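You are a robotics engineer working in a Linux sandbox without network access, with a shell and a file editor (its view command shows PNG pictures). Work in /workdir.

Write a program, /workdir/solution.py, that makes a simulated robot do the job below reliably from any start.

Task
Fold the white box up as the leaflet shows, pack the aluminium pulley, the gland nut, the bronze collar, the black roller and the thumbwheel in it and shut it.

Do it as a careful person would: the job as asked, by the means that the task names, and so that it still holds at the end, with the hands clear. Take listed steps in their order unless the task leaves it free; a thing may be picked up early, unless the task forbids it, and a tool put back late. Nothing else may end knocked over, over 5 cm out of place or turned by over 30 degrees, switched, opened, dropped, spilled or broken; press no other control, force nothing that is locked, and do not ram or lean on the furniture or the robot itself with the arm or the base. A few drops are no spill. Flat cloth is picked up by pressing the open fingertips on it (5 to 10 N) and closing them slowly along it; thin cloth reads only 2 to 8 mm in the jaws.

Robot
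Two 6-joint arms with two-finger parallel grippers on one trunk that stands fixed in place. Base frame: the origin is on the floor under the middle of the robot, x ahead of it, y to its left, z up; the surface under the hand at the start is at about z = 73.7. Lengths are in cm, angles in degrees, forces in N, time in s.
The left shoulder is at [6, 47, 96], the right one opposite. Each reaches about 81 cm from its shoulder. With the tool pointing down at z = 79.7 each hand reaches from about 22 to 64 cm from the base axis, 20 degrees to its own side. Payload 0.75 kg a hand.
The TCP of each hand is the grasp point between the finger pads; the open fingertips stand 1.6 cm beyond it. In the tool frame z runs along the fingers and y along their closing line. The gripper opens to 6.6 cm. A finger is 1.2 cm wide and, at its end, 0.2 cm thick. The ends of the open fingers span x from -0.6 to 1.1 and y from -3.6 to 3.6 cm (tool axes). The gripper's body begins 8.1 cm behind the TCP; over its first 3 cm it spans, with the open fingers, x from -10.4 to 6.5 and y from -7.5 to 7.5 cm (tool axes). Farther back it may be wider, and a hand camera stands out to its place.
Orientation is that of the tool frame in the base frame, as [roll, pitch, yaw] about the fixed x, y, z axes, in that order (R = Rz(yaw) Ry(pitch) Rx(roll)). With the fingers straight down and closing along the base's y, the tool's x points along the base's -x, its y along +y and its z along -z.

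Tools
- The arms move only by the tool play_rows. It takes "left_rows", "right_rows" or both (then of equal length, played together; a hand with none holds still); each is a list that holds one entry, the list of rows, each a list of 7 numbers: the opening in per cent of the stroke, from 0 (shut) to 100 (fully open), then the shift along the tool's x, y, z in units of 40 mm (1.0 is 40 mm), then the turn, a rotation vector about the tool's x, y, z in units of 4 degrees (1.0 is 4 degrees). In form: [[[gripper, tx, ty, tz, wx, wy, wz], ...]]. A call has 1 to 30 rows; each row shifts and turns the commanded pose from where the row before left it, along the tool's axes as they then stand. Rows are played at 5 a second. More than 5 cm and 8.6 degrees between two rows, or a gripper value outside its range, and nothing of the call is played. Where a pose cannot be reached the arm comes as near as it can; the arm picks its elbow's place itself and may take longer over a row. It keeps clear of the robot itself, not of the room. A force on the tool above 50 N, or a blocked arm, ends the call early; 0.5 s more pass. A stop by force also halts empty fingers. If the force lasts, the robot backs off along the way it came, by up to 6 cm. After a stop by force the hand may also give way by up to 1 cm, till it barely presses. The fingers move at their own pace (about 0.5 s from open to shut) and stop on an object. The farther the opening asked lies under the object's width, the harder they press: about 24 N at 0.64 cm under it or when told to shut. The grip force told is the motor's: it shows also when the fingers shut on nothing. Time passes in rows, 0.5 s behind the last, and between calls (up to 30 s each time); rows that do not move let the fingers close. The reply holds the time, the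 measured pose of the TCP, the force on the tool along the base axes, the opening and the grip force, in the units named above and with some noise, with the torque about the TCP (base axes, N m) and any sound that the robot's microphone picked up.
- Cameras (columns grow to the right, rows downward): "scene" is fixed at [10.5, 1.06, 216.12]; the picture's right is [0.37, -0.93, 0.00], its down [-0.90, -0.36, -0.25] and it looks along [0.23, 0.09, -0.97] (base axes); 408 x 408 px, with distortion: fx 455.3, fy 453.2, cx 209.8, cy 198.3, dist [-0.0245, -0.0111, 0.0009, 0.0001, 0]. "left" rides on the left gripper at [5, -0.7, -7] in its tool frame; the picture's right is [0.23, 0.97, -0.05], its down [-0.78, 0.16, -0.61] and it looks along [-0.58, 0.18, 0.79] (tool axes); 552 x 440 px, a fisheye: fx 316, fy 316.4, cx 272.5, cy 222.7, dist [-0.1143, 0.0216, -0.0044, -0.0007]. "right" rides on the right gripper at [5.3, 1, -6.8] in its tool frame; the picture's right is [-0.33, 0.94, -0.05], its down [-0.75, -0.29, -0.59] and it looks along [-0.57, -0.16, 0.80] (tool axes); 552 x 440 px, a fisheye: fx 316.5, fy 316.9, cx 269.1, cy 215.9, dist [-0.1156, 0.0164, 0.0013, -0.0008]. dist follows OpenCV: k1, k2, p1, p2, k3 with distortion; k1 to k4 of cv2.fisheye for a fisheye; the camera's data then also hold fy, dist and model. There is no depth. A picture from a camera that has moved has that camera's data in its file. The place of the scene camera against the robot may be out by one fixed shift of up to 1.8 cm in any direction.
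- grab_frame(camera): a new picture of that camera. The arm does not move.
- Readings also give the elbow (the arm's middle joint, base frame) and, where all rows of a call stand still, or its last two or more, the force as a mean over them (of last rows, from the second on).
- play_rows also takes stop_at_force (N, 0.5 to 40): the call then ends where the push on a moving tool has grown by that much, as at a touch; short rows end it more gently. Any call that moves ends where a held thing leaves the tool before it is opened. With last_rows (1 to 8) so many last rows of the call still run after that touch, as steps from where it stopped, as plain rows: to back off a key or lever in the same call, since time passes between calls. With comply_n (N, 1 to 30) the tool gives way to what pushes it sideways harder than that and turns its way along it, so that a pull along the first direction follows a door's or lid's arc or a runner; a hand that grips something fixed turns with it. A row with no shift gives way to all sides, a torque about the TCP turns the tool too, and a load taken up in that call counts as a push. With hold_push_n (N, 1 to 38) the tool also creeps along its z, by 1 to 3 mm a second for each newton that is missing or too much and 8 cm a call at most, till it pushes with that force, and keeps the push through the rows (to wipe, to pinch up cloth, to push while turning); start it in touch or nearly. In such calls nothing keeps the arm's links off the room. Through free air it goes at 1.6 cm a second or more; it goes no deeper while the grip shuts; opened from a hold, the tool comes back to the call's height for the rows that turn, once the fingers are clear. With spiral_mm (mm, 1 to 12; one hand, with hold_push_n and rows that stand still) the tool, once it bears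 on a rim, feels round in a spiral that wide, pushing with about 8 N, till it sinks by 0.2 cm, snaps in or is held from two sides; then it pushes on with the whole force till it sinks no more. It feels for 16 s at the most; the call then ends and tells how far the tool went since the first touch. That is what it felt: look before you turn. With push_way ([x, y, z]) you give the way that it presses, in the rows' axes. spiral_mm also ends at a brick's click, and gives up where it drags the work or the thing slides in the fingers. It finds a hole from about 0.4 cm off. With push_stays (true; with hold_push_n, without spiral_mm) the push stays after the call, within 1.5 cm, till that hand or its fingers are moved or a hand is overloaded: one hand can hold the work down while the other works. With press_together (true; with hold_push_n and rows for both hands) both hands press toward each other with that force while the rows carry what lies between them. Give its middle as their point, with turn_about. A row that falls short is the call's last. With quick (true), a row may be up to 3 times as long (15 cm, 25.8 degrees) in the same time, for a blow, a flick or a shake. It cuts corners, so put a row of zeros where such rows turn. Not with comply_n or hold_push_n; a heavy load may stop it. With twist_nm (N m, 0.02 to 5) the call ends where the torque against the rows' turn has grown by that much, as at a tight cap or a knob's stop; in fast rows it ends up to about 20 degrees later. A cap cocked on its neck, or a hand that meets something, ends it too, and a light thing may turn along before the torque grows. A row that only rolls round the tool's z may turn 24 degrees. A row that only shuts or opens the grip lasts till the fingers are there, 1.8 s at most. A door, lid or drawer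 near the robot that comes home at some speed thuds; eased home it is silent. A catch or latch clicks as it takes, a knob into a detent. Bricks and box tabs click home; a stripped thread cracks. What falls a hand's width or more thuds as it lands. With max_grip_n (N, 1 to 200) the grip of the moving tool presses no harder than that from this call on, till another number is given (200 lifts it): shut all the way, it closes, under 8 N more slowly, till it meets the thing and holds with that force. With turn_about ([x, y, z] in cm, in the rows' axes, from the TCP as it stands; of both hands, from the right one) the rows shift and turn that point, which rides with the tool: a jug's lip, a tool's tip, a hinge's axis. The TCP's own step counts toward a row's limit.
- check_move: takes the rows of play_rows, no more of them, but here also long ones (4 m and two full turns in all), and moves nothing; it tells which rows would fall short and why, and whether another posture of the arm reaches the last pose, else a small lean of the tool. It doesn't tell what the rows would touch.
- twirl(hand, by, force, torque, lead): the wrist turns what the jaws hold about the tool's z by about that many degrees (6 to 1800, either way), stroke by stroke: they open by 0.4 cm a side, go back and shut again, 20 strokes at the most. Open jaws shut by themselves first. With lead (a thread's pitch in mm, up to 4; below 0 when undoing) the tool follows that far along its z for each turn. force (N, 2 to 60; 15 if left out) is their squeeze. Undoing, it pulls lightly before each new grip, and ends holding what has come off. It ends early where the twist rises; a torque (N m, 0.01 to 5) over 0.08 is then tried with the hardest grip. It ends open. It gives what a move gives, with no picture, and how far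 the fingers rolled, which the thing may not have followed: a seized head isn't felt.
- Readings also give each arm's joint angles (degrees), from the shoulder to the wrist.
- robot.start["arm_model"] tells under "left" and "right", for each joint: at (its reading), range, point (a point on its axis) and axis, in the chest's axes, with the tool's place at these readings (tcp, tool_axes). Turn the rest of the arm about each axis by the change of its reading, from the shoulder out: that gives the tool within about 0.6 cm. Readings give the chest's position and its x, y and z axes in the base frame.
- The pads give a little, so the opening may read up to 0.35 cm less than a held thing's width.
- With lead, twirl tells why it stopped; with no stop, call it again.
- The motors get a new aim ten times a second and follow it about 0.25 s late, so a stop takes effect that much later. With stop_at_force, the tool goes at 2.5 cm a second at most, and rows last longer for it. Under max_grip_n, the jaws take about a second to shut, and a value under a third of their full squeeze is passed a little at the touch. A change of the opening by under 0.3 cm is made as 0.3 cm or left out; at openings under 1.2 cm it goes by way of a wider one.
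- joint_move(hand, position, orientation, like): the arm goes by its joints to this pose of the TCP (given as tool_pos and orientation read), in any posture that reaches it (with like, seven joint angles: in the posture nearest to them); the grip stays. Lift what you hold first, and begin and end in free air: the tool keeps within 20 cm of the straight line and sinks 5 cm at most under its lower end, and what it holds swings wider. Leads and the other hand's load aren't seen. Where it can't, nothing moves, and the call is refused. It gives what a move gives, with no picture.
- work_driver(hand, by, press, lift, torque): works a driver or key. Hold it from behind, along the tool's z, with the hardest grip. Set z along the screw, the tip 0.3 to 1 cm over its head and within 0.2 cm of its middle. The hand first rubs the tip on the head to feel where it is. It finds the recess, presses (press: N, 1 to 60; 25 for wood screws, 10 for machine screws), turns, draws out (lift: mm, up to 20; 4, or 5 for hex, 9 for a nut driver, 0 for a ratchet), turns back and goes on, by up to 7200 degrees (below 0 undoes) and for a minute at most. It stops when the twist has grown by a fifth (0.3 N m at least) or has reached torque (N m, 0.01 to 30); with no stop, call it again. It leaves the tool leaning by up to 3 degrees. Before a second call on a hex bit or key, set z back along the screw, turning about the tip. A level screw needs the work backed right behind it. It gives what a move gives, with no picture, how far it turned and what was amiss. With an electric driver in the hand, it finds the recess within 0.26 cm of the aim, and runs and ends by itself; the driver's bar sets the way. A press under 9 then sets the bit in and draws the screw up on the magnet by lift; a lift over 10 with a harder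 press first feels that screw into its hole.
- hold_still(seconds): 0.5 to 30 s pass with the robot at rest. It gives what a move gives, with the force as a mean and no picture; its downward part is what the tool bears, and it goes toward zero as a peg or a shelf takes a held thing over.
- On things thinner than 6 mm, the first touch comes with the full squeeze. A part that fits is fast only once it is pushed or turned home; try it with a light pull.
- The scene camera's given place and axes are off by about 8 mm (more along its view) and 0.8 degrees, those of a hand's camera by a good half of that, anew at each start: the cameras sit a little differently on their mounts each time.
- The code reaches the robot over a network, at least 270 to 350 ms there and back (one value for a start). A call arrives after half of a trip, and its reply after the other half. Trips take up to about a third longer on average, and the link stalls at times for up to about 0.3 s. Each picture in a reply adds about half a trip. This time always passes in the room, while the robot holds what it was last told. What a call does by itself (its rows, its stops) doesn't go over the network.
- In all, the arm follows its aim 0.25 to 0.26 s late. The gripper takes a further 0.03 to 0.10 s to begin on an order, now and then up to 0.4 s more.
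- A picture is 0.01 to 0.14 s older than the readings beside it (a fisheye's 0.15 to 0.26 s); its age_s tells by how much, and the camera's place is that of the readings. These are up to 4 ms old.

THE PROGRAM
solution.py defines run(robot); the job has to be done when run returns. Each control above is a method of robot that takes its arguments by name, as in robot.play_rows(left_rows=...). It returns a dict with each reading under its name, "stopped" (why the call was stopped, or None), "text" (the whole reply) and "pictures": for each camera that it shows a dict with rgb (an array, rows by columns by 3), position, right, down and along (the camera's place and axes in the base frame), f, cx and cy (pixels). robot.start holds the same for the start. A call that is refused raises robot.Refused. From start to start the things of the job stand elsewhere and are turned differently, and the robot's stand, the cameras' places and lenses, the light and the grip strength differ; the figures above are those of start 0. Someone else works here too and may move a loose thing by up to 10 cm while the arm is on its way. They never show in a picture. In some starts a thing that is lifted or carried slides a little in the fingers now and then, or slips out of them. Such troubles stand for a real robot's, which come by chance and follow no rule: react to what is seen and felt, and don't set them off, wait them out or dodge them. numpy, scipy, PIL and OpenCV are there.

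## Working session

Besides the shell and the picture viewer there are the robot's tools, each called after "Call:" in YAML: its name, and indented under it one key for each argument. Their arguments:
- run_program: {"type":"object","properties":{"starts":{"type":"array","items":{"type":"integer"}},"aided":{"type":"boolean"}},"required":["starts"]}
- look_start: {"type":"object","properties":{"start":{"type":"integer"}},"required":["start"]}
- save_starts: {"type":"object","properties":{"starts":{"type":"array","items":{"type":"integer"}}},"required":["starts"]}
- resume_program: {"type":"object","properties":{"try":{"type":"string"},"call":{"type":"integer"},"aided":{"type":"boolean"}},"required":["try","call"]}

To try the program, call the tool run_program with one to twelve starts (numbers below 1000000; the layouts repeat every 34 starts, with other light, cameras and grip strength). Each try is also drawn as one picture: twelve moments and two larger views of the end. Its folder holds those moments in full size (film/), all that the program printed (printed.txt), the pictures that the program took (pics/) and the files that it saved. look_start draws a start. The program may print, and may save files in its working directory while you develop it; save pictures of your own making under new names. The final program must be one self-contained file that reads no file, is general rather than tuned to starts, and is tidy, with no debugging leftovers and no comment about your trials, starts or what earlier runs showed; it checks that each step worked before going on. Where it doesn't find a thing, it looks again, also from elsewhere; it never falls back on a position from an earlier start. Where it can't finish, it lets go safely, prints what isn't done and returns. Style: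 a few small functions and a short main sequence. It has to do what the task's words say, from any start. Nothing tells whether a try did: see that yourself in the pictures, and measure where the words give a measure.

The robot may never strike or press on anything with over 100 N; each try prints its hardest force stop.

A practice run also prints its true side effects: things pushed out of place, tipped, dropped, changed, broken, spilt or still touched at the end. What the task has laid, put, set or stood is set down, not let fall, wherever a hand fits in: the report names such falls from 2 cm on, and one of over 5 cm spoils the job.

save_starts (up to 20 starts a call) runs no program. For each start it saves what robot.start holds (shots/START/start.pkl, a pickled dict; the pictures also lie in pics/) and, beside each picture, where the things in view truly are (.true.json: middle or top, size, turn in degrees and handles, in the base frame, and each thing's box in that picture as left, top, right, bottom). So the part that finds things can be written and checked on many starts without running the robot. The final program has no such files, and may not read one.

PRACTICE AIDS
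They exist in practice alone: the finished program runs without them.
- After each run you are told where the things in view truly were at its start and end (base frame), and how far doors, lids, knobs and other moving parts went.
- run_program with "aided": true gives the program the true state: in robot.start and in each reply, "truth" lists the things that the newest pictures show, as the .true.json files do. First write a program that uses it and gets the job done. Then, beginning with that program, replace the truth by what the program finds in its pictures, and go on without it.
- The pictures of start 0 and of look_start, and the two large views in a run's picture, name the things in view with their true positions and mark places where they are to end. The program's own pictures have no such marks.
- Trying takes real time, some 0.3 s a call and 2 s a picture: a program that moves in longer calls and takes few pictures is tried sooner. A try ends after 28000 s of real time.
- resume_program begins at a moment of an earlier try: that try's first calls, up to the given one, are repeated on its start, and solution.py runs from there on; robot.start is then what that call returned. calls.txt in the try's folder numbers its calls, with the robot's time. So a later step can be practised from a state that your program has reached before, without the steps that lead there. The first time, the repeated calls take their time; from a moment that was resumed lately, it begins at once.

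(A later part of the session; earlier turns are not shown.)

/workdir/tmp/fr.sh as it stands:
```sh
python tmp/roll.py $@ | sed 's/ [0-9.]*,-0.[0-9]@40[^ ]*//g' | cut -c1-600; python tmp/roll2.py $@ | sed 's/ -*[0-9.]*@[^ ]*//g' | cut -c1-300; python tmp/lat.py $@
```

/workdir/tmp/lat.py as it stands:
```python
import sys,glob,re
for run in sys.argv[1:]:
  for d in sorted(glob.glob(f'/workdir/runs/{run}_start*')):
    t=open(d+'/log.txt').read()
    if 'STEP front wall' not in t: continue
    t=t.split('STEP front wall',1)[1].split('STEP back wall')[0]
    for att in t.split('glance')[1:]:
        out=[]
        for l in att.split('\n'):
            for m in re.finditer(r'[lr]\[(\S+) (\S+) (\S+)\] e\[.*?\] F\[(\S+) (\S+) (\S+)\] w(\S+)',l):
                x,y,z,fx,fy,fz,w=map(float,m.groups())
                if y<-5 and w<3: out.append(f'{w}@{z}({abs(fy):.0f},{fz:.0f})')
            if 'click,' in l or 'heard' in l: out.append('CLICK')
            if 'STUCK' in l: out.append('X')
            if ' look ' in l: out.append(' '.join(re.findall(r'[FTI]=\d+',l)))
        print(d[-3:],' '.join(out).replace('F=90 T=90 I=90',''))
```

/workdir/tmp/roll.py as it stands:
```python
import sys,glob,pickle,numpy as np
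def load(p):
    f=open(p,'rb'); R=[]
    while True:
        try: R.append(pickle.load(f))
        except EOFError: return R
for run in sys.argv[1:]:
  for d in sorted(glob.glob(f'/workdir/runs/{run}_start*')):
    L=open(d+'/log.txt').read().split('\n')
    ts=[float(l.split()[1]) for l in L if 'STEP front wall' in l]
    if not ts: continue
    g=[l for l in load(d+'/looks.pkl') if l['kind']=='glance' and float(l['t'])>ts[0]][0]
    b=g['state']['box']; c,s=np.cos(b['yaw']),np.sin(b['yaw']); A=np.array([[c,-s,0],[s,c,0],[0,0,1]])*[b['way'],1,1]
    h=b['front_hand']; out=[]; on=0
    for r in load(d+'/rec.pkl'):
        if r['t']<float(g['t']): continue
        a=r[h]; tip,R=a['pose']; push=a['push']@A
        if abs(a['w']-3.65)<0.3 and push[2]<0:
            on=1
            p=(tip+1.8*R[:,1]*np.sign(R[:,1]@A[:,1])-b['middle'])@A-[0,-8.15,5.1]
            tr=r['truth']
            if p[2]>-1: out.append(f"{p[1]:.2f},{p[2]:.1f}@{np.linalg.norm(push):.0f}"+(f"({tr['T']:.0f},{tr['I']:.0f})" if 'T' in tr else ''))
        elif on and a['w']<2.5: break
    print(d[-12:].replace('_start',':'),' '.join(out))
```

```bash
cd /workdir && bash tmp/fr.sh 089 090 091 092
```

```text
089:172 0.24,1.2@4(5,33) 0.45,1.3@5(5,33) 0.62,1.2@6(9,40) 0.74,1.1@9(12,46) 0.78,1.0@13(13,50) 0.84,0.9@16(15,54) 0.85,0.9@19(16,56) 0.86,0.8@23(17,58) 0.95,0.7@27(22,61) 1.05,0.5@32(33,61) 0.86,-0.2@32(72,57) 0.81,-0.2@32(74,54) 0.79,-0.2@36(76,54)
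090:136 -0.02,1.2@4(5,21) 0.13,1.2@5(8,24) 0.15,1.2@5(8,24) 0.15,1.2@5(8,24) 0.15,1.3@5(8,24) 0.16,1.4@5(7,24) 0.36,1.3@6(10,28) 0.48,1.3@8(12,32) 0.57,1.2@11(15,36) 0.67,1.1@14(18,39) 0.84,0.9@18(28,39) 0.99,0.7@20(37,39) 1.13,0.4@22(50,39) 1.17,-0.0@22(68,39) 1.12,-0.4@22(84,39)
091:125 -0.28,0.7@4(4,25) -0.24,0.7@5(5,25) -0.25,0.7@5(5,25) -0.25,0.7@5(5,25) -0.24,0.7@5(5,25) -0.25,0.8@5(5,25) -0.23,0.8@5(5,25) -0.21,0.9@5(5,25) -0.23,0.9@5(5,25) -0.24,0.9@5(5,25) -0.26,0.8@6(5,25) 0.23,1.3@4(6,40) 0.25,1.3@5(7,40) 0.26,1.3@5(7,40) 0.38,1.2@6(9,47) 0.48,1.1@9(12,54) 0.54,1.0@12(13,58) 0.57,0.8@15(15,65) 0.63,0.8@19(16,70) 0.70,0.6@22(22,74) 0.86,0.1@28(50,75) 0.63,-0.5@29(83,66)
092:171 0.14,1.2@4(9,13) 0.15,1.1@5(10,13) 0.16,1.1@5(10,13) 0.15,1.1@5(10,13) 0.20,1.3@5(10,13) 0.46,1.2@6(18,18) 0.60,1.2@7(22,20) 0.71,1.1@9(26,22) 0.83,1.0@13(33,22) 1.09,0.7@16(49,22) 1.21,0.3@18(69,22) 1.13,-0.2@18(96,22) 1.13,-0.3@18(98,23) 1.18,-0.4@22(98,27)
089:172 w0.8(70,110) w1.5(75,105) w1.4(81,100) w1.4(82,99) w1.4(83,98)
090:136 w2.2(96,64) w2.1(94,67) w2.1(92,69) w2.0(88,76) w1.9(84,81) w1.8(81,86) w1.6(78,91) w1.5(75,95) w1.4(73,99) w1.2(70,104) w0.8(70,110) w1.6(72,108) w1.6(74,106) w1.6(76,104) w1.4(78,102)
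091:125 w1.5(76,94) w0.8(74,106) w1.5(76,104) w1.4(80,100) w1.4(80,100) w1.3(81,100)
092:171 w0.8(70,110) w1.6(74,106) w1.6(80,101) w1.6(80,100) w1.5(80,100)
172 0.8@1.6(16,-8) 1.5@1.5(19,-6) CLICK 1.4@1.3(16,16) 1.4@0.9(8,13) 0.0@9.0(0,-5) 0.0@30.5(2,4) 
136 2.2@1.5(26,-13) 2.0@1.6(36,-13) 1.8@1.6(28,-10) 1.5@1.6(26,-9) 1.2@1.6(18,-6) 0.8@1.5(18,-6) 1.6@1.4(30,-7) 1.6@0.9(14,11) 1.4@0.4(7,7) 0.0@9.0(1,-5) CLICK 0.0@30.1(2,3) 
125 1.5@1.5(16,-9) 0.8@1.4(24,-9) 1.5@1.4(24,-6) 1.4@1.1(14,14) CLICK 1.3@0.7(9,11) 0.0@9.1(2,-6) 0.0@31.0(3,4) 
171 0.8@1.4(14,-6) 1.6@1.4(22,-6) 1.6@1.0(11,7) 1.6@0.8(11,9) CLICK 1.5@0.4(9,7) 0.0@9.0(1,-6) 0.0@29.6(3,4) 
```

```bash
cd /workdir && cat src/6pack.py && cat final.sh
```

```text
# ---- Packing, and the job as a whole ----

PACKING_TILT = 18
# Each new attempt at a fold presses a little harder, up to the hardest one.
ATTEMPTS, HARDEST_ATTEMPT = 7, 4


def grasp_pose(spot, heading, tilt, height=0.0):
    """Fingers on both sides of a part at a spot, leaning toward a heading."""
    way = X * cosd(heading) + Y * sind(heading)
    return dict(tip=spot + (height + 0.35 + 0.49 * abs(sind(tilt))) * Z + 0.8 * sind(tilt) * way, R=frame(leaning(way, tilt), -way))


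def heading_of(way):
    return np.degrees(np.arctan2(way[1], way[0]))


def best_heading(job, hand, name, spot, tilt):
    """The heading at which the open hand has room round a part at a spot on the table, or None."""
    others = [(job.box.points(), 0.5)] + [([at + Z], PARTS[other][0] + 0.3) for other, at in job.parts.items() if other != name]

    def room(heading):
        path = [grasp_pose(spot, heading, tilt, height) for height in (0, 4, 9)]
        return min(1.5, *job.room(hand, path), *[gap(balls(path), other) for other in others])
    heading = max(heading_of(outward(hand, spot)) + np.array(sorted(range(-90, 91, 15), key=abs)), key=room)
    return heading if room(heading) > 0.2 else None


def carry_path(job, source, target, tilt):
    """Up from one grasp (spot and heading), just over whatever of the box lies between, and down to another."""
    line, points = np.linspace(np.r_[source], np.r_[target], 16), job.box.points()
    tops = (points[:, 2] - 3 * np.maximum(cdist(line[:, :2], points[:, :2]) - 9, 0)).max(axis=1, initial=job.ground)
    return ([grasp_pose(*source, tilt)] + [grasp_pose(p[:3], p[3], tilt, top + 3 - p[2]) for p, top in zip(line, tops)]
            + [grasp_pose(*target, tilt, 1.5), grasp_pose(*target, tilt)])


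def move_part(job, hand, name, path):
    """Carry a part along a path; if the hand is stopped on the way, it goes back with the part."""
    hands, arm = job.hands, job.hands.arm[hand]
    first, last = (to | dict(tip=to['tip'] + 9 * Z, grip=100) for to in (path[0], path[-1]))
    hands.run_path(hand, [first, path[0] | dict(grip=100, pause=0), path[0] | dict(grip=0, pause=0.8)])
    try:
        if not -0.6 < arm.width - 2 * PARTS[name][0] < 1.3:
            raise Stuck(f'the {name} is not well between the fingers')
        hands.follow(hand, path[1:-1] + [path[-1] | dict(grip=0, pause=0.4)], step=2.5)
        if arm.pose()[0][2] - arm.goal[0][2] > PART_HEIGHT + 0.5:
            raise Stuck(f'the {name} does not come down in its place')
    except Stuck:
        if arm.width > 1:
            hands.run_path(hand, path[cdist([arm.pose()[0]], [to['tip'] for to in path[:-2]]).argmin()::-1])
            hands.open(hand)
        raise
    finally:
        job.parts[name] = np.r_[arm.pose()[0][:2], job.ground]
    hands.move(hand, grip=min(100, (arm.width + 1.1) / 0.066), wait=4)
    hands.move(hand, tip=last['tip'])


def work_area(job, plans):
    """The ground that the box and the low parts of the hands will sweep in some plans, each with its folds."""
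    box, points = job.box, []
    for plan, result in plans:
        place = best_place(job, box, plan, result)
        points += [box.moved(p).points() for p in np.linspace(box.place(), place, 3)]
        middles, radii = balls(sum(plan(box.moved(place)).values(), []))
        points.append(middles[middles[:, 2] - radii < job.ground + 3])
        box = box.moved(place, result)
    return Area(np.concatenate(points))


def set_aside(job, _, name, area):
    """Put a part down within easy reach and well clear of an area."""
    spot = job.find_part(name)
    hand, spots = nearer_hand(spot), level(job.ground, GRID[::4, ::4]).reshape(-1, 3)
    apart = cdist(spots, [SHOULDER[hand] * [1, 1, 0.77]] + [at for other, at in job.parts.items() if other != name])
    spots = spots[(job.table.inside(spots) > 4.5) & (job.leaflet.gap(spots) > 7) & (apart.min(axis=1) > 7.5)
                  & (apart[:, 0] < 61) & (spots[:, 0] > 27)]
    spots = spots[np.argsort(np.maximum(area.inside(spots), -12) + 0.05 * np.linalg.norm(spots - spot, axis=1))]
    for tilt in (PACKING_TILT, 5, 30, -10, 42, -25):
        heading = best_heading(job, hand, name, spot, tilt)
        for target in spots[:40 * (heading is not None)]:
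            end = best_heading(job, hand, name, target, tilt)
            if end is not None and min(job.room(hand, path := carry_path(job, (spot, heading), (target, end), tilt))) > 0.2:
                move_part(job, hand, name, path)
                return job.hands.park(hand)
    raise Stuck(f'the {name} cannot be taken where it lies')


def make_room(job, attempt, plans):
    """Set parts aside and slide the box till the first of the plans can be carried out."""
    if attempt:
        job.look(plans[0][1])
    for _ in range(6):
        area, margin = work_area(job, plans[:1]), 4.5 + 0.2 * np.ptp(job.box.points()[:, 2])
        in_way = [name for name, spot in job.parts.items() if name not in job.done and area.inside([spot]) > -margin]
        for name in in_way:
            persist(job, set_aside, name, work_area(job, plans))
        place = best_place(job, job.box, *plans[0])
        if np.all(place == job.box.place()):
            return
        slide_box(job, place)
        job.look()


def persist(job, action, *details):
    """Try action(job, attempt, ...) again, from parked hands, when it gets stuck."""
    for attempt in range(ATTEMPTS):
        try:
            return action(job, attempt, *details)
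        except (Stuck, job.robot.Refused):
            log('   STUCK', sys.exc_info()[1])  # dev
            job.hands.retreat()
            if attempt == ATTEMPTS - 1:
                raise


def seat(box, hand, name):
    return box.at([*PARTS[name][3], HALF_CARD]), heading_of(box.axes() @ toward_box(box, hand))


def packing_paths(box):
    return {hand: [grasp_pose(*seat(box, hand, name), PACKING_TILT, height) for name in PARTS
                   for height in (0, 19 if hand == box.lid_hand else 10)] for hand in SIDE}


def put_in_box(job, attempt, name, spot):
    """Carry a part from a spot to its seat, by way of an easier spot if need be, and see that it is there."""
    if best_heading(job, nearer_hand(spot), name, spot, PACKING_TILT) is None:
        if job.box.holds(spot):
            return
        set_aside(job, attempt, name, Area(job.box.points()))
        spot = job.find_part(name)
    hand = nearer_hand(spot)
    heading = best_heading(job, hand, name, spot, PACKING_TILT)
    if heading is None:
        raise Stuck(f'the {name} cannot be taken where it lies')
    path = carry_path(job, (spot, heading), seat(job.box, hand, name), PACKING_TILT)
    move_part(job, hand, name, path)
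    job.hands.play({hand: [path[-3]]})
    job.hands.park(hand)
    seen = find_parts(job.look(), job.box.middle, (10, 10), 0.2)
    if name not in seen or not job.box.holds(seen[name]):
        raise Stuck(f'the {name} does not show in the box')


def pack(job, attempt, name):
    """A part that left the fingers inside the box and shows nowhere else is taken to be hidden in it."""
    if attempt:
        job.look()
    let_go_inside = attempt and name in job.parts and job.box.holds(job.parts[name])
    try:
        spot = job.find_part(name)
        if np.linalg.norm(spot - job.box.at([*PARTS[name][3], 0])) > 1.5:
            put_in_box(job, attempt, name, spot)
    except Unseen:
        if not let_go_inside:
            raise
    job.done.add(name)


def plan_of(step):
    return functools.partial(step_paths, step), step.result


def fold(job, attempt, step, *later):
    """Do a step of the leaflet. It gets stuck unless the fingers feel the card come along."""
    hands, hand = job.hands, worker(step, job.box)
    make_room(job, attempt, [plan_of(s) for s in (step, *later)])
    hands.run_path(OTHER[hand], step.hold(job.box, OTHER[hand]))
    job.glance(hand)
    hands.go(hand, step.path(job.box, step.name)[0])
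    if step.work:
        step.work(job, step.name, min(attempt, HARDEST_ATTEMPT))
    else:
        hands.follow(hand, step.path(job.box, step.name))
    hands.park(hand)
    hands.let_go(OTHER[hand])
    job.box.fold |= step.result
    job.look(step.result if step is SHUT else ())
    if step is SHUT and sum(job.box.fold[name] for name in step.result) < 168:
        raise Stuck('the lid does not stay shut')
    job.done.add(step.name)


def run(robot):
    job, steps = Job(robot), FOLDS + [SHUT]
    try:
        persist(job, Job.survey)
        for i in range(len(FOLDS)):
            persist(job, fold, *steps[i:])
        persist(job, make_room, [(packing_paths, {}), plan_of(SHUT)])
        for name in PARTS:
            persist(job, pack, name)
        persist(job, fold, SHUT)
    except (Stuck, robot.Refused) as trouble:
        left = [name for name in (*(step.name for step in FOLDS), *PARTS, SHUT.name) if name not in job.done]
        print(f'Stopped because {trouble}. Not folded, packed or shut: {", ".join(left)}.')
#!/bin/bash
cd /workdir; cat src/[1-9]*.py | grep -v '# dev$' > solution.py && python -c "import ast;ast.parse(open('solution.py').read())"; grep -n 'DEV\|log(' solution.py | grep -v np.log; wc solution.py
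```

```bash
cd /workdir && cat src/5fold.py
```

```text
# ---- Folding ----

CREASE_MOMENT = 1.5
WALL_TOP = np.array([0, -8.15, 5.1])
# Pairs of points on the flat blank's rim, one toward its front and one toward its lid.
OPPOSITE_EDGES = [((0, -18.85), (0, 32.8)), ((-3, -18.85), (12.2, 26.95)), ((13.4, -13.7), (13.4, 13.55)),
                  ((-13.4, -13.7), (-13.4, 13.55)), ((3, -18.85), (13.4, 13.55))]


def at_rest(angle):
    """Where a crease comes to rest after it was folded this far."""
    return max(0.0, 0.59 * (angle - 11.5))


def against_holder(job, hand, path):
    """One hand follows a path while the other pushes back; the box goes where the holding hand goes."""
    holder = job.hands.arm[OTHER[hand]]
    before = holder.pose()[0]
    pushes = [to['push'] * [0.8, 0.8, 0] for to in path]
    job.hands.play({hand: path, holder.hand: [dict(push=holder.push * Z - p / max(1, np.linalg.norm(p) / 13)) for p in pushes]})
    job.box.middle[:2] += (holder.pose()[0] - before)[:2]


class Arc:
    """The way of one fingertip round a crease that lies on the table."""

    def __init__(self, box, hand, name, along, reach, lean, tilt=0, depth=1.1, slant=0):
        self.box, self.hand, self.reach, self.lean, self.tilt, self.depth = box, hand, reach, lean, tilt, depth
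        _, crease, self.out, outline = PANELS[name]
        self.side = toward_box(box, hand) if self.out[0] else X
        self.hinge = np.array([*crease, 0]) + along * np.abs(self.side)
        self.moment, self.slant = CREASE_MOMENT * np.ptp(np.array(outline) @ self.side[:2]), slant * self.side

    def radial(self, angle):
        return self.out * cosd(angle) + Z * sind(angle)

    def at(self, angle, beyond=0.0, up=0.0, push=0 * Z):
        z = -cosd(self.tilt) * self.radial(90 - self.lean) + sind(self.tilt) * self.side
        point = self.hinge + (self.reach + beyond) * self.radial(angle) + up * Z
        return waypoint(self.box, point, z, -self.side, finger=self.out, push=push)

    def behind(self, angle, force=0.0):
        """The fingertip on the panel's outer face, pushing it round."""
        under = np.interp(angle, [0, 50], [0.3 + 0.2 * self.depth, self.depth])
        return self.at(angle, -under, push=force * self.radial(angle + 90))

    def on_edge(self, angle, force, lift, beyond=0.0):
        """The fingertip pressed square against the panel's cut edge."""
        return self.at(angle, beyond, -0.12, lift * self.radial(angle + 90) - force * (self.radial(angle) + self.slant))

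    def onto_edge(self, force):
        """Down to the table just off the flat panel, and in against its edge."""
        return [self.at(0, 0.5, 9), self.at(0, 0.5, 0.3), self.on_edge(0, 0, -5, 0.5), self.on_edge(0, 3, -2.5, 0.2),
                self.on_edge(0, force, -2.5)]

    def outline(self, angle, force=0):
        return [self.at(0, 0.5, 10), self.on_edge(0, force, 0, 1.3)] + [self.behind(a) for a in np.linspace(0, angle, 4)[1:]]


def grips(box):
    """Ways to take hold of the box: by an upright side or, while it is flat, by two opposite edges between both hands."""
    def pinch(hand, side, tilt):
        way = toward_box(box, hand)
        return {hand: [waypoint(box, [*PANELS[side][1], z] - 4 * way, leaning(way, tilt), -way, grip)
                       for z, grip in [(12, 100)] + [(3, 100)] * 3 + [(3, 0)] * 3]}

    def squeeze(front, back, tilt):
        slant = (back[0] - front[0]) / (back[1] - front[1])
        ends = [Arc(box, hand, wall, x, abs(y - PANELS[wall][1][1]), 12, tilt, slant=slant * np.sign(y))
                for hand, wall, (x, y) in ((box.front_hand, 'front wall', front), (box.lid_hand, 'back wall', back))]
        return {arc.hand: arc.onto_edge(7) + [arc.at(0, 0, 0.4, -6 * (arc.out + arc.slant))] for arc in ends}
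    hands = [box.front_hand] if box.fold['lid'] > 5 else [box.front_hand, box.lid_hand]
    sides = [side for side in ('near side', 'far side') if box.fold[side] > 70]
    return ([pinch(hand, side, tilt) for tilt in (15, 33, 45) for hand in hands for side in sides]
            or [squeeze(*edges, tilt) for edges in OPPOSITE_EDGES for tilt in (0, 20)])


def slide_box(job, place):
    """Slide the box to a place, or as far toward it as any grip has room."""
    def rooms(way):
        return np.minimum.accumulate([np.min([job.room(*work) for work in paths.items()], initial=2) for paths in way])
    boxes = [job.box.moved(p) for p in np.linspace(job.box.place(), place, 6)]
    way = max(zip(*map(grips, boxes)), key=lambda way: (np.sum(rooms(way) > 0), rooms(way)[-1]))
    log('   grip room', rooms(way), list(way[0]))  # dev
    way = way[:max(2, np.sum(rooms(way) > 0))]
    for hand, path in way[0].items():
        job.hands.go(hand, path[0])
    job.hands.play(way[0])
    job.hands.play({hand: [paths[hand][-1] for paths in way] for hand in way[0]}, step=1)
    job.box = boxes[len(way) - 1]
    job.hands.play({hand: path[::-1] for hand, path in way[-1].items()})


def lift_edge(job, arc, force, top):
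    """Press a pad against a flat panel's edge and carry the edge up until the crease has taken a set."""
    arm, lift = job.hands.arm[arc.hand], 0.8 * arc.moment / arc.reach
    against_holder(job, arc.hand, arc.onto_edge(0)[:3])
    arc.hinge[2] += np.clip(arm.pose()[0][2] - arm.goal[0][2], -0.5, 0.1)
    against_holder(job, arc.hand, arc.onto_edge(0.55 * force)[3:])
    against_holder(job, arc.hand, [arc.on_edge(0, force, -2.5)])
    against_holder(job, arc.hand, [arc.on_edge(a, force, lift * min(a / 10, 1)) for a in np.linspace(0, top, 10)]
                   + [arc.at(top, 0.2), arc.at(top, 1.3), arc.at(top / 2, 1.3)])


def push_round(job, hand, pose, angles, force):
    """Follow pose(angle, force) through the angles, adding force wherever the fingertip lags."""
    arm, most = job.hands.arm[hand], 2 * force + 12
    for i, (a, b) in enumerate(zip(angles + angles[-1:] * 4, angles[1:] + angles[-1:] * 4)):
        against_holder(job, hand, [pose(t, force) for t in np.linspace(a, b, int((b - a) / 8) + 2)[1:]])
        way = pose(b, 1)['push']
        lag = (pose(b, 0)['tip'] - arm.pose()[0]) @ way
        if i >= len(angles) - 2 and lag < 0.3:
            break
        force = np.clip(force + 0.9 * lag / arm.give(way), 0, most)
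    return force


def fold_over(job, arc, angle):
    """Get under a raised edge, fold the panel over by an angle and keep it there a moment."""
    low, rest = 15 / arc.reach, at_rest(angle)
    job.hands.play({arc.hand: [arc.at(low, 1.3), arc.behind(low)]})
    angles = [*np.linspace(low, 0.85 * angle, 5), angle]
    force = push_round(job, arc.hand, arc.behind, angles, arc.moment / (arc.reach - arc.depth))
    back = rest - 60 / arc.reach
    path = [arc.behind(a, force * max(0, a - rest) / (angle - rest)) for a in [angle] * 10 + [*np.linspace(angle, back, 9)]]
    against_holder(job, arc.hand, path + [arc.at(back, 1.5), arc.at(back, 1.5, 4)])
    return force


def side_arc(box, name):
    return Arc(box, box.front_hand, name, along=-3, reach=5.12, lean=12, tilt=32 if name == 'far side' else 16)


def side_path(box, name):
    return side_arc(box, name).outline(162, 18)


def raise_side(job, name, attempt):
    arc = side_arc(job.box, name)
    if job.box.fold[name] < 35:
        lift_edge(job, arc, 18 + 2.5 * attempt, 42)
    if fold_over(job, arc, 162) < 6:
        raise Stuck(f'the {name} has not come up')


def on_panel(box, name, point, z, x, grip, fold):
    """A waypoint, given in the flat blank's axes, that rides on a panel."""
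    p, z, x = box.at(box.folded(name, np.array(point) + np.array([0 * X, z, x]), **fold))
    return dict(tip=p, R=frame(z - p, x - p), grip=grip, push=0 * Z)


def roll_path(at, first, top, rest, pause):
    """Shut the fingers on a panel, roll it round its crease, keep it there a while and let it go at rest."""
    path = [at(first, 0) | dict(pause=0.6)] + [at(a, 0) for a in np.linspace(first, top, 12)[1:]]
    path += [at(top, 0) | dict(pause=pause)] + [at(a, 0) for a in np.linspace(top, rest, 6)[1:]]
    return path + [at(rest, 50) | dict(pause=0.4), at(rest, 50, 6.5)]


def ear_path(box, name):
    side, (x, _), out, _ = PANELS[name]
    s, now = np.sign(x), box.fold[name]

    def at(angle, grip, up=0.0):
        return on_panel(box, name, (13.5 + up) * s * X + 11.6 * out, -s * X, s * out, grip, {name: angle, side: 88.5})
    first = max(now, 0)
    bent = first + 0.6 * (now - first)
    take = [to | dict(R=at(first, 0)['R']) for to in (at(bent, 100, 7), at(bent, 100), at((bent + first) / 2, 60))]
    return take + roll_path(at, first, 163, 86, 0)


def front_arcs(box):
    return Arc(box, box.front_hand, 'wall top', 0, 5.6, 20), Arc(box, box.front_hand, 'front wall', 0, 10.4, 35, depth=2.8)


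def roll_pose(box, angle, force, near=1.3):
    """The inner finger on the inner wall, at an angle from the upright round the place where the wall's top will be.

    Up to the upright it rides on the rising wall; from there it keeps as near to the top as it has come.
    """
    along = WALL_TOP[2] * cosd(min(angle, 0))
    radius = np.sqrt(along ** 2 + near * (near + 2 * WALL_TOP[2])) - along
    radius = np.interp(angle, [105, 132, 152], [radius, 2.85, 4.85])
    way = np.interp(angle, [-115, -65, 0, 56, 73, 132, 152], [35, 75, 105, 153, 188, 202, 220])
    z = leaning(Y, np.interp(angle, [90, 150], [35, 0]))
    push = -force * leaning(-Y, way)
    push[1] = min(push[1], 4.5 + 0.15 * push[2])
    return waypoint(box, WALL_TOP - radius * leaning(-Y, angle), z, -X, 55, finger=Y, push=push)


def latch_pose(box, z, grip, force=0.0, down=0.0):
    """The fingers astride the double wall."""
    return waypoint(box, [0, -8.1 if grip else -7.8, z], -Z, -X, grip, push=-force * Y - down * Z)


def front_path(box, _):
    top, wall = front_arcs(box)
    return top.outline(50) + wall.outline(90) + [roll_pose(box, a, 0) for a in (-115, 0, 105, 152)] + seating_path(box)[:1]


def roll_wall_top(job):
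    """Work the fingertip round the wall's narrow top, with more force where it makes little headway. Tells if it got round.

    The finger starts only as far up as it must to bear on the card, so that the top bends before the inner wall gives way.
    """
    def finger():
        tip, R = job.hands.arm[hand].pose()
        return (box.local(tip + 1.8 * R[:, 1] * np.sign(R[:, 1] @ box.axes() @ Y)) - WALL_TOP)[1:]
    box, hand = job.box, job.box.front_hand
    push_round(job, hand, functools.partial(roll_pose, box, near=1.07), [-115, 0], 5)
    for near in np.arange(1.2, 1.8, 0.1):
        against_holder(job, hand, [roll_pose(box, 12, 6, near)])
        if np.any(finger() > [0.42, 1.3]):
            break
    force, angle = 8, -90
    for _ in range(18):
        before, angle = angle, np.degrees(np.arctan2(*finger()))
        too_straight = angle < np.interp(force, [12, 15, 40], [-90, 10, 35])
        if too_straight or angle > 105:
            break
        force = min(force + 3.5 * (angle - before < 10), 40)
        against_holder(job, hand, [roll_pose(box, angle + 8, force, min(near, 1.3))])
    return angle > 86


def bend_wall_top(job):
    """With a longer lever, put a first bend into a front wall that has come up all in one piece."""
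    def pose(angle, force):
        return waypoint(box, WALL_TOP - 4 * leaning(-Y, angle), leaning(Y, 35), -X, 100, Y, -force * leaning(-Y, angle + 90))
    box, hand = job.box, job.box.front_hand
    against_holder(job, hand, [roll_pose(box, -70, 0), pose(-40, 0), pose(-10, 0)])
    push_round(job, hand, pose, [-10, 20, 50, 85], 5)
    against_holder(job, hand, [pose(angle, 0) for angle in range(70, -91, -20)] + [roll_pose(box, -115, 0)])


def stand_front_wall(job, attempt):
    """Raise the front wall and roll the inner wall down over the ears."""
    box, hand = job.box, job.box.front_hand
    top, wall = front_arcs(box)
    if box.fold['front wall'] < 25:
        lift_edge(job, top, 20 + attempt, 50)
        fold_over(job, wall, 90)
    first, away = roll_pose(box, -115, 0), box.axes() @ -Y
    job.hands.play({hand: [dict(first, tip=first['tip'] + 4.5 * away + up * Z) for up in (9, 0)] + [first]})
    if not roll_wall_top(job):
        bend_wall_top(job)
        if not roll_wall_top(job):
            raise Stuck('the inner wall does not go over the ears')
    push_round(job, hand, functools.partial(roll_pose, box), [115, 132, 141, 146, 150], 11)


def straddle_front_wall(job):
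    """Stand a front wall that has sprung open up again, and keep the outer finger on it while the inner one goes down."""
    box, hand = job.box, job.box.front_hand
    outer = Arc(box, hand, 'front wall', 0, 5.1, 35, depth=1.6)
    job.hands.play({hand: [outer.at(15, 5, 9), outer.at(15, 5), outer.behind(35)]})
    force = min(push_round(job, hand, outer.behind, [35, 65, 86], 2), 6)
    against_holder(job, hand, [waypoint(box, [0, -8.35, z], leaning(Y, tilt), -X, grip, -Y, force * Y - down * Z)
                               for z, tilt, grip, down in [(4.3, 35, 100, 0), *[(4.3, 35, 42, 0)] * 5, (3.5, 0, 42, 8), (1.5, 0, 42, 6)]])


def latch_inner_wall(job):
    """Squeeze and push the inner wall's foot along the floor; then, with the grip eased, draw its tabs down into their slots."""
    box, hand = job.box, job.box.front_hand
    arm = job.hands.arm[hand]
    for force in [8, 16, 22] + [25] * 18:
        against_holder(job, hand, [latch_pose(box, 1.4, 0, force, -0.2 * force)] * 5)
        if arm.width < 0.4:
            raise Stuck('the front wall has not come up')
        if arm.width < 0.87:
            break
    firm = np.clip(force, 14, 20)
    against_holder(job, hand, [latch_pose(box, 1.4, 0, firm)] + [latch_pose(box, 1.4, 19, firm, 3)] * 4)
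    for z, force, down in ((1.1, firm, 9), (0.8, firm - 1, 10), (0.5, 10, 9)):
        against_holder(job, hand, [latch_pose(box, z, 19, force, down)] * 3)
    against_holder(job, hand, [latch_pose(box, 0.5, 19), *[latch_pose(box, 0.6, 100)] * 4, latch_pose(box, 9, 100)])


def seating_path(box):
    """The shut fingertips press on the inner edge of the wall's top, which drives the tabs fully home."""
    return [waypoint(box, [0, -7.6, z], -Z, 0.7 * Y - X, 0, push=-force * Z)
            for z, force in ((9, 0), (6, 0), (5.3, 0), *[(5.3, 26)] * 3, (5.3, 0), (9, 0))]


def close_front(job, _, attempt):
    hands, hand = job.hands, job.box.front_hand
    if not hands.clicks or job.box.fold['front wall'] < 78:
        hands.clicks = 0
        if sum(job.box.fold[name] for name in FRONT) > 120:
            straddle_front_wall(job)
        else:
            stand_front_wall(job, attempt)
        latch_inner_wall(job)
    hands.follow(hand, seating_path(job.box))
    if not hands.clicks:
        raise Stuck('the tabs of the inner wall have not clicked home')


def flap_pose(box, wall, lid, flap, grip=0, back=0.0, inside=0.0):
    return on_panel(box, 'flap', [0, 30.4 + back, inside], -Y, -X, grip, {'back wall': wall, 'lid': lid, 'flap': flap})


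def lid_arc(box):
    """The lid is lifted by the slanting end of a wing, since its flap would buckle."""
    return Arc(box, box.lid_hand, 'lid', 12.2, 13.86, 25, slant=0.34)


def back_wall_path(box):
    """Get under the flap's raised edge, lift the lid, take it by the flap and pull the back wall up with it."""
    arc = Arc(box, box.lid_hand, 'lid', 0, 19.54, 25)
    path = [arc.at(0, 1.3, 16), arc.at(1.5, 1.3)]
    path += [arc.at(a, np.interp(a, [1.5, 8, 25, 55], [-0.5, -1.4, -1.5, -2.4])) for a in (1.5, 8, 16, 25, 35, 45, 55, 65)]
    path += [flap_pose(box, 0, 65, 8, g, inside=0.031 * g) for g in (100, 80, 60, 40, 20)]
    path += [flap_pose(box, 0, 65, 8) | dict(pause=0.6)]
    up = [flap_pose(box, b, np.interp(b, [0, 70], [65, 16]), 0) for b in np.linspace(10, 86, 8)]
    path += [to | dict(push=-7 * to['R'][:, 2]) for to in up]
    path += [path[-1] | dict(pause=4)] + [flap_pose(box, b, 18, 0) for b in (70, 54)]
    return path + [flap_pose(box, 54, 18, 0, 70) | dict(pause=0.6), flap_pose(box, 54, 18, 0, 70, 6)]


def lid_path(box, _):
    return lid_arc(box).outline(60) + back_wall_path(box)


def raise_lid(job, _, attempt):
    arc = lid_arc(job.box)
    if job.box.folded('flap', 32.8 * Y)[2] < 6:
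        lift_edge(job, arc, 13 + 2 * attempt, 60)
    job.hands.follow(arc.hand, [arc.at(0, 7, 16)] + back_wall_path(job.box))


def wing_path(box, name):
    out, now = PANELS[name][2], max(box.fold[name], 0)

    def at(angle, grip, up=0.0):
        return on_panel(box, name, 13 * out + (25.3 + up) * Y, -Y * cosd(27) - out * sind(27), -out, grip, {name: angle})
    wide = 100 if now < 45 else 60
    return [at(now, wide, 6), at(now, wide)] + roll_path(at, now, 158, 88, 5)


def flap_path(box, name):
    """The lid is dipped toward the end of the roll, to give the wrist room."""
    wall, lid, now, rest = box.fold['back wall'], box.fold['lid'], max(box.fold[name], 0), 73

    def at(angle, grip, back=0.0):
        return flap_pose(box, np.interp(angle, [rest, 130], [wall, 10]), np.interp(angle, [rest, 130], [lid, 8]), angle, grip, back)
    return [at(now, 100, 7), at(now, 100)] + roll_path(at, now, 130, rest, 6)


def wrench_pose(box, lid, force=0.0):
    """The lower finger on the back wall, the upper one on the lid, which is folded by an angle."""
    low = np.array([0, 8.3, 4.0])
    way, out = -Y * sind(lid) + Z * cosd(lid), Y * cosd(lid) + Z * sind(lid)
    start = np.array([0, 8.15, 5.11]) + 0.15 * out - low
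    across = unit(start + way * (np.sqrt(6.6 ** 2 - (start @ out) ** 2) - start @ way))
    return waypoint(box, low + 3.3 * across, np.cross(X, across), -X, push=-force * out)


def front_pose(box, y, z, force=0.0):
    """The leading corners of both fingertips at a place before the box."""
    return waypoint(box, [0, y - 0.49, z - 0.85], leaning(Y, 60), -Y, push=force * Y)


def tuck_pose(box, lid, flap, force=0.0):
    _, y, z = box.folded('flap', np.array([0, 30.8, -0.15]), **{'back wall': 90, 'lid': lid, 'flap': flap})
    return front_pose(box, y, z, force)


def stop_path(box, _):
    return [front_pose(box, -12, 12), front_pose(box, -11, 4.3), front_pose(box, -8.3, 4.3)]


def sweep_path(box, _):
    """In under the lid from behind, which stands it and the back wall up, and on round the lid's crease."""
    path = [waypoint(box, [0, y, z], -Y * cosd(a) - Z * sind(a), -X, g) for y, z, a, g in
            ((33, 18, 25, 0), (33, 7.5, 12, 0), (20, 8, 12, 0), (14, 8.5, 16, 0), (11, 8, 20, 40), (9.5, 7, 22, 100))]
    return path + [wrench_pose(box, 35, 3), wrench_pose(box, 90)]


def shut_lid(job, name, _):
    hands, box = job.hands, job.box
    back, front = box.lid_hand, box.front_hand
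    hands.follow(back, sweep_path(box, name)[:-1])
    force = push_round(job, back, functools.partial(wrench_pose, box), [35, 50, 64], 4)
    hands.play({front: [front_pose(box, -12, 4.3), front_pose(box, -12, 9), tuck_pose(box, 64, 50)]})
    for lid, flap, push in ((64, 75, 0), (64, 95, 3), (64, 112, 6), (71, 106, 5), (78, 99, 4), (78, 99, 4)):
        hands.play({back: [wrench_pose(box, lid, force)], front: [tuck_pose(box, lid, flap, push)]}, step=0.5)
    hands.play({back: [wrench_pose(box, 83, force + 2)]})
    hands.play({front: [front_pose(box, -11, 7)]})
    home = wrench_pose(box, 90, 10)
    hands.play({back: [wrench_pose(box, 90, force), home, dict(tip=home['tip'] + box.axes() @ (0.8 * Y))]}, wait=20)
    hands.let_go(back)


# A step of the leaflet. The hand at the lid's end (or else the front's) goes to the start of path(box, name) and does
# work(job, name, attempt), or just follows the path, while the other one has followed hold(box, hand). The folds then
# come to rest as in result.
Step = namedtuple('Step', 'name at_lid hold path work result')


def pressing(x, y):
    return functools.partial(hold_path, spot=(x, y))


FRONT = ('front wall', 'wall top', 'inner wall')
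FOLDS = [
    *[Step(f'{end} side', False, pressing(x, -2.5), side_path, raise_side,
           {f'{end} side': 90, f'{end} front ear': -40, f'{end} back ear': -40}) for end, x in (('far', -5), ('near', 5))],
    *[Step(ear, 'back' in ear, pressing(0, -16 if 'back' in ear else 16), ear_path, None, {ear: 85})
      for ear in ('near front ear', 'near back ear', 'far back ear', 'far front ear')],
    Step('front wall', False, pressing(0, 5), front_path, close_front, dict.fromkeys(FRONT, 90)),
    Step('back wall', True, pressing(0, -2.5), lid_path, raise_lid, {'back wall': 35, 'lid': 22}),
    *[Step(wing, True, pressing(0, -2.5), wing_path, None, {wing: 90}) for wing in ('far wing', 'near wing')],
    Step('flap', True, pressing(0, -2.5), flap_path, None, {'flap': 75}),
]
SHUT = Step('lid', True, stop_path, sweep_path, shut_lid, {'back wall': 89, 'lid': 92})


def worker(step, box):
    return box.lid_hand if step.at_lid else box.front_hand


def step_paths(step, box):
    hand = worker(step, box)
    return {hand: step.path(box, step.name), OTHER[hand]: step.hold(box, OTHER[hand])[1:]}
```

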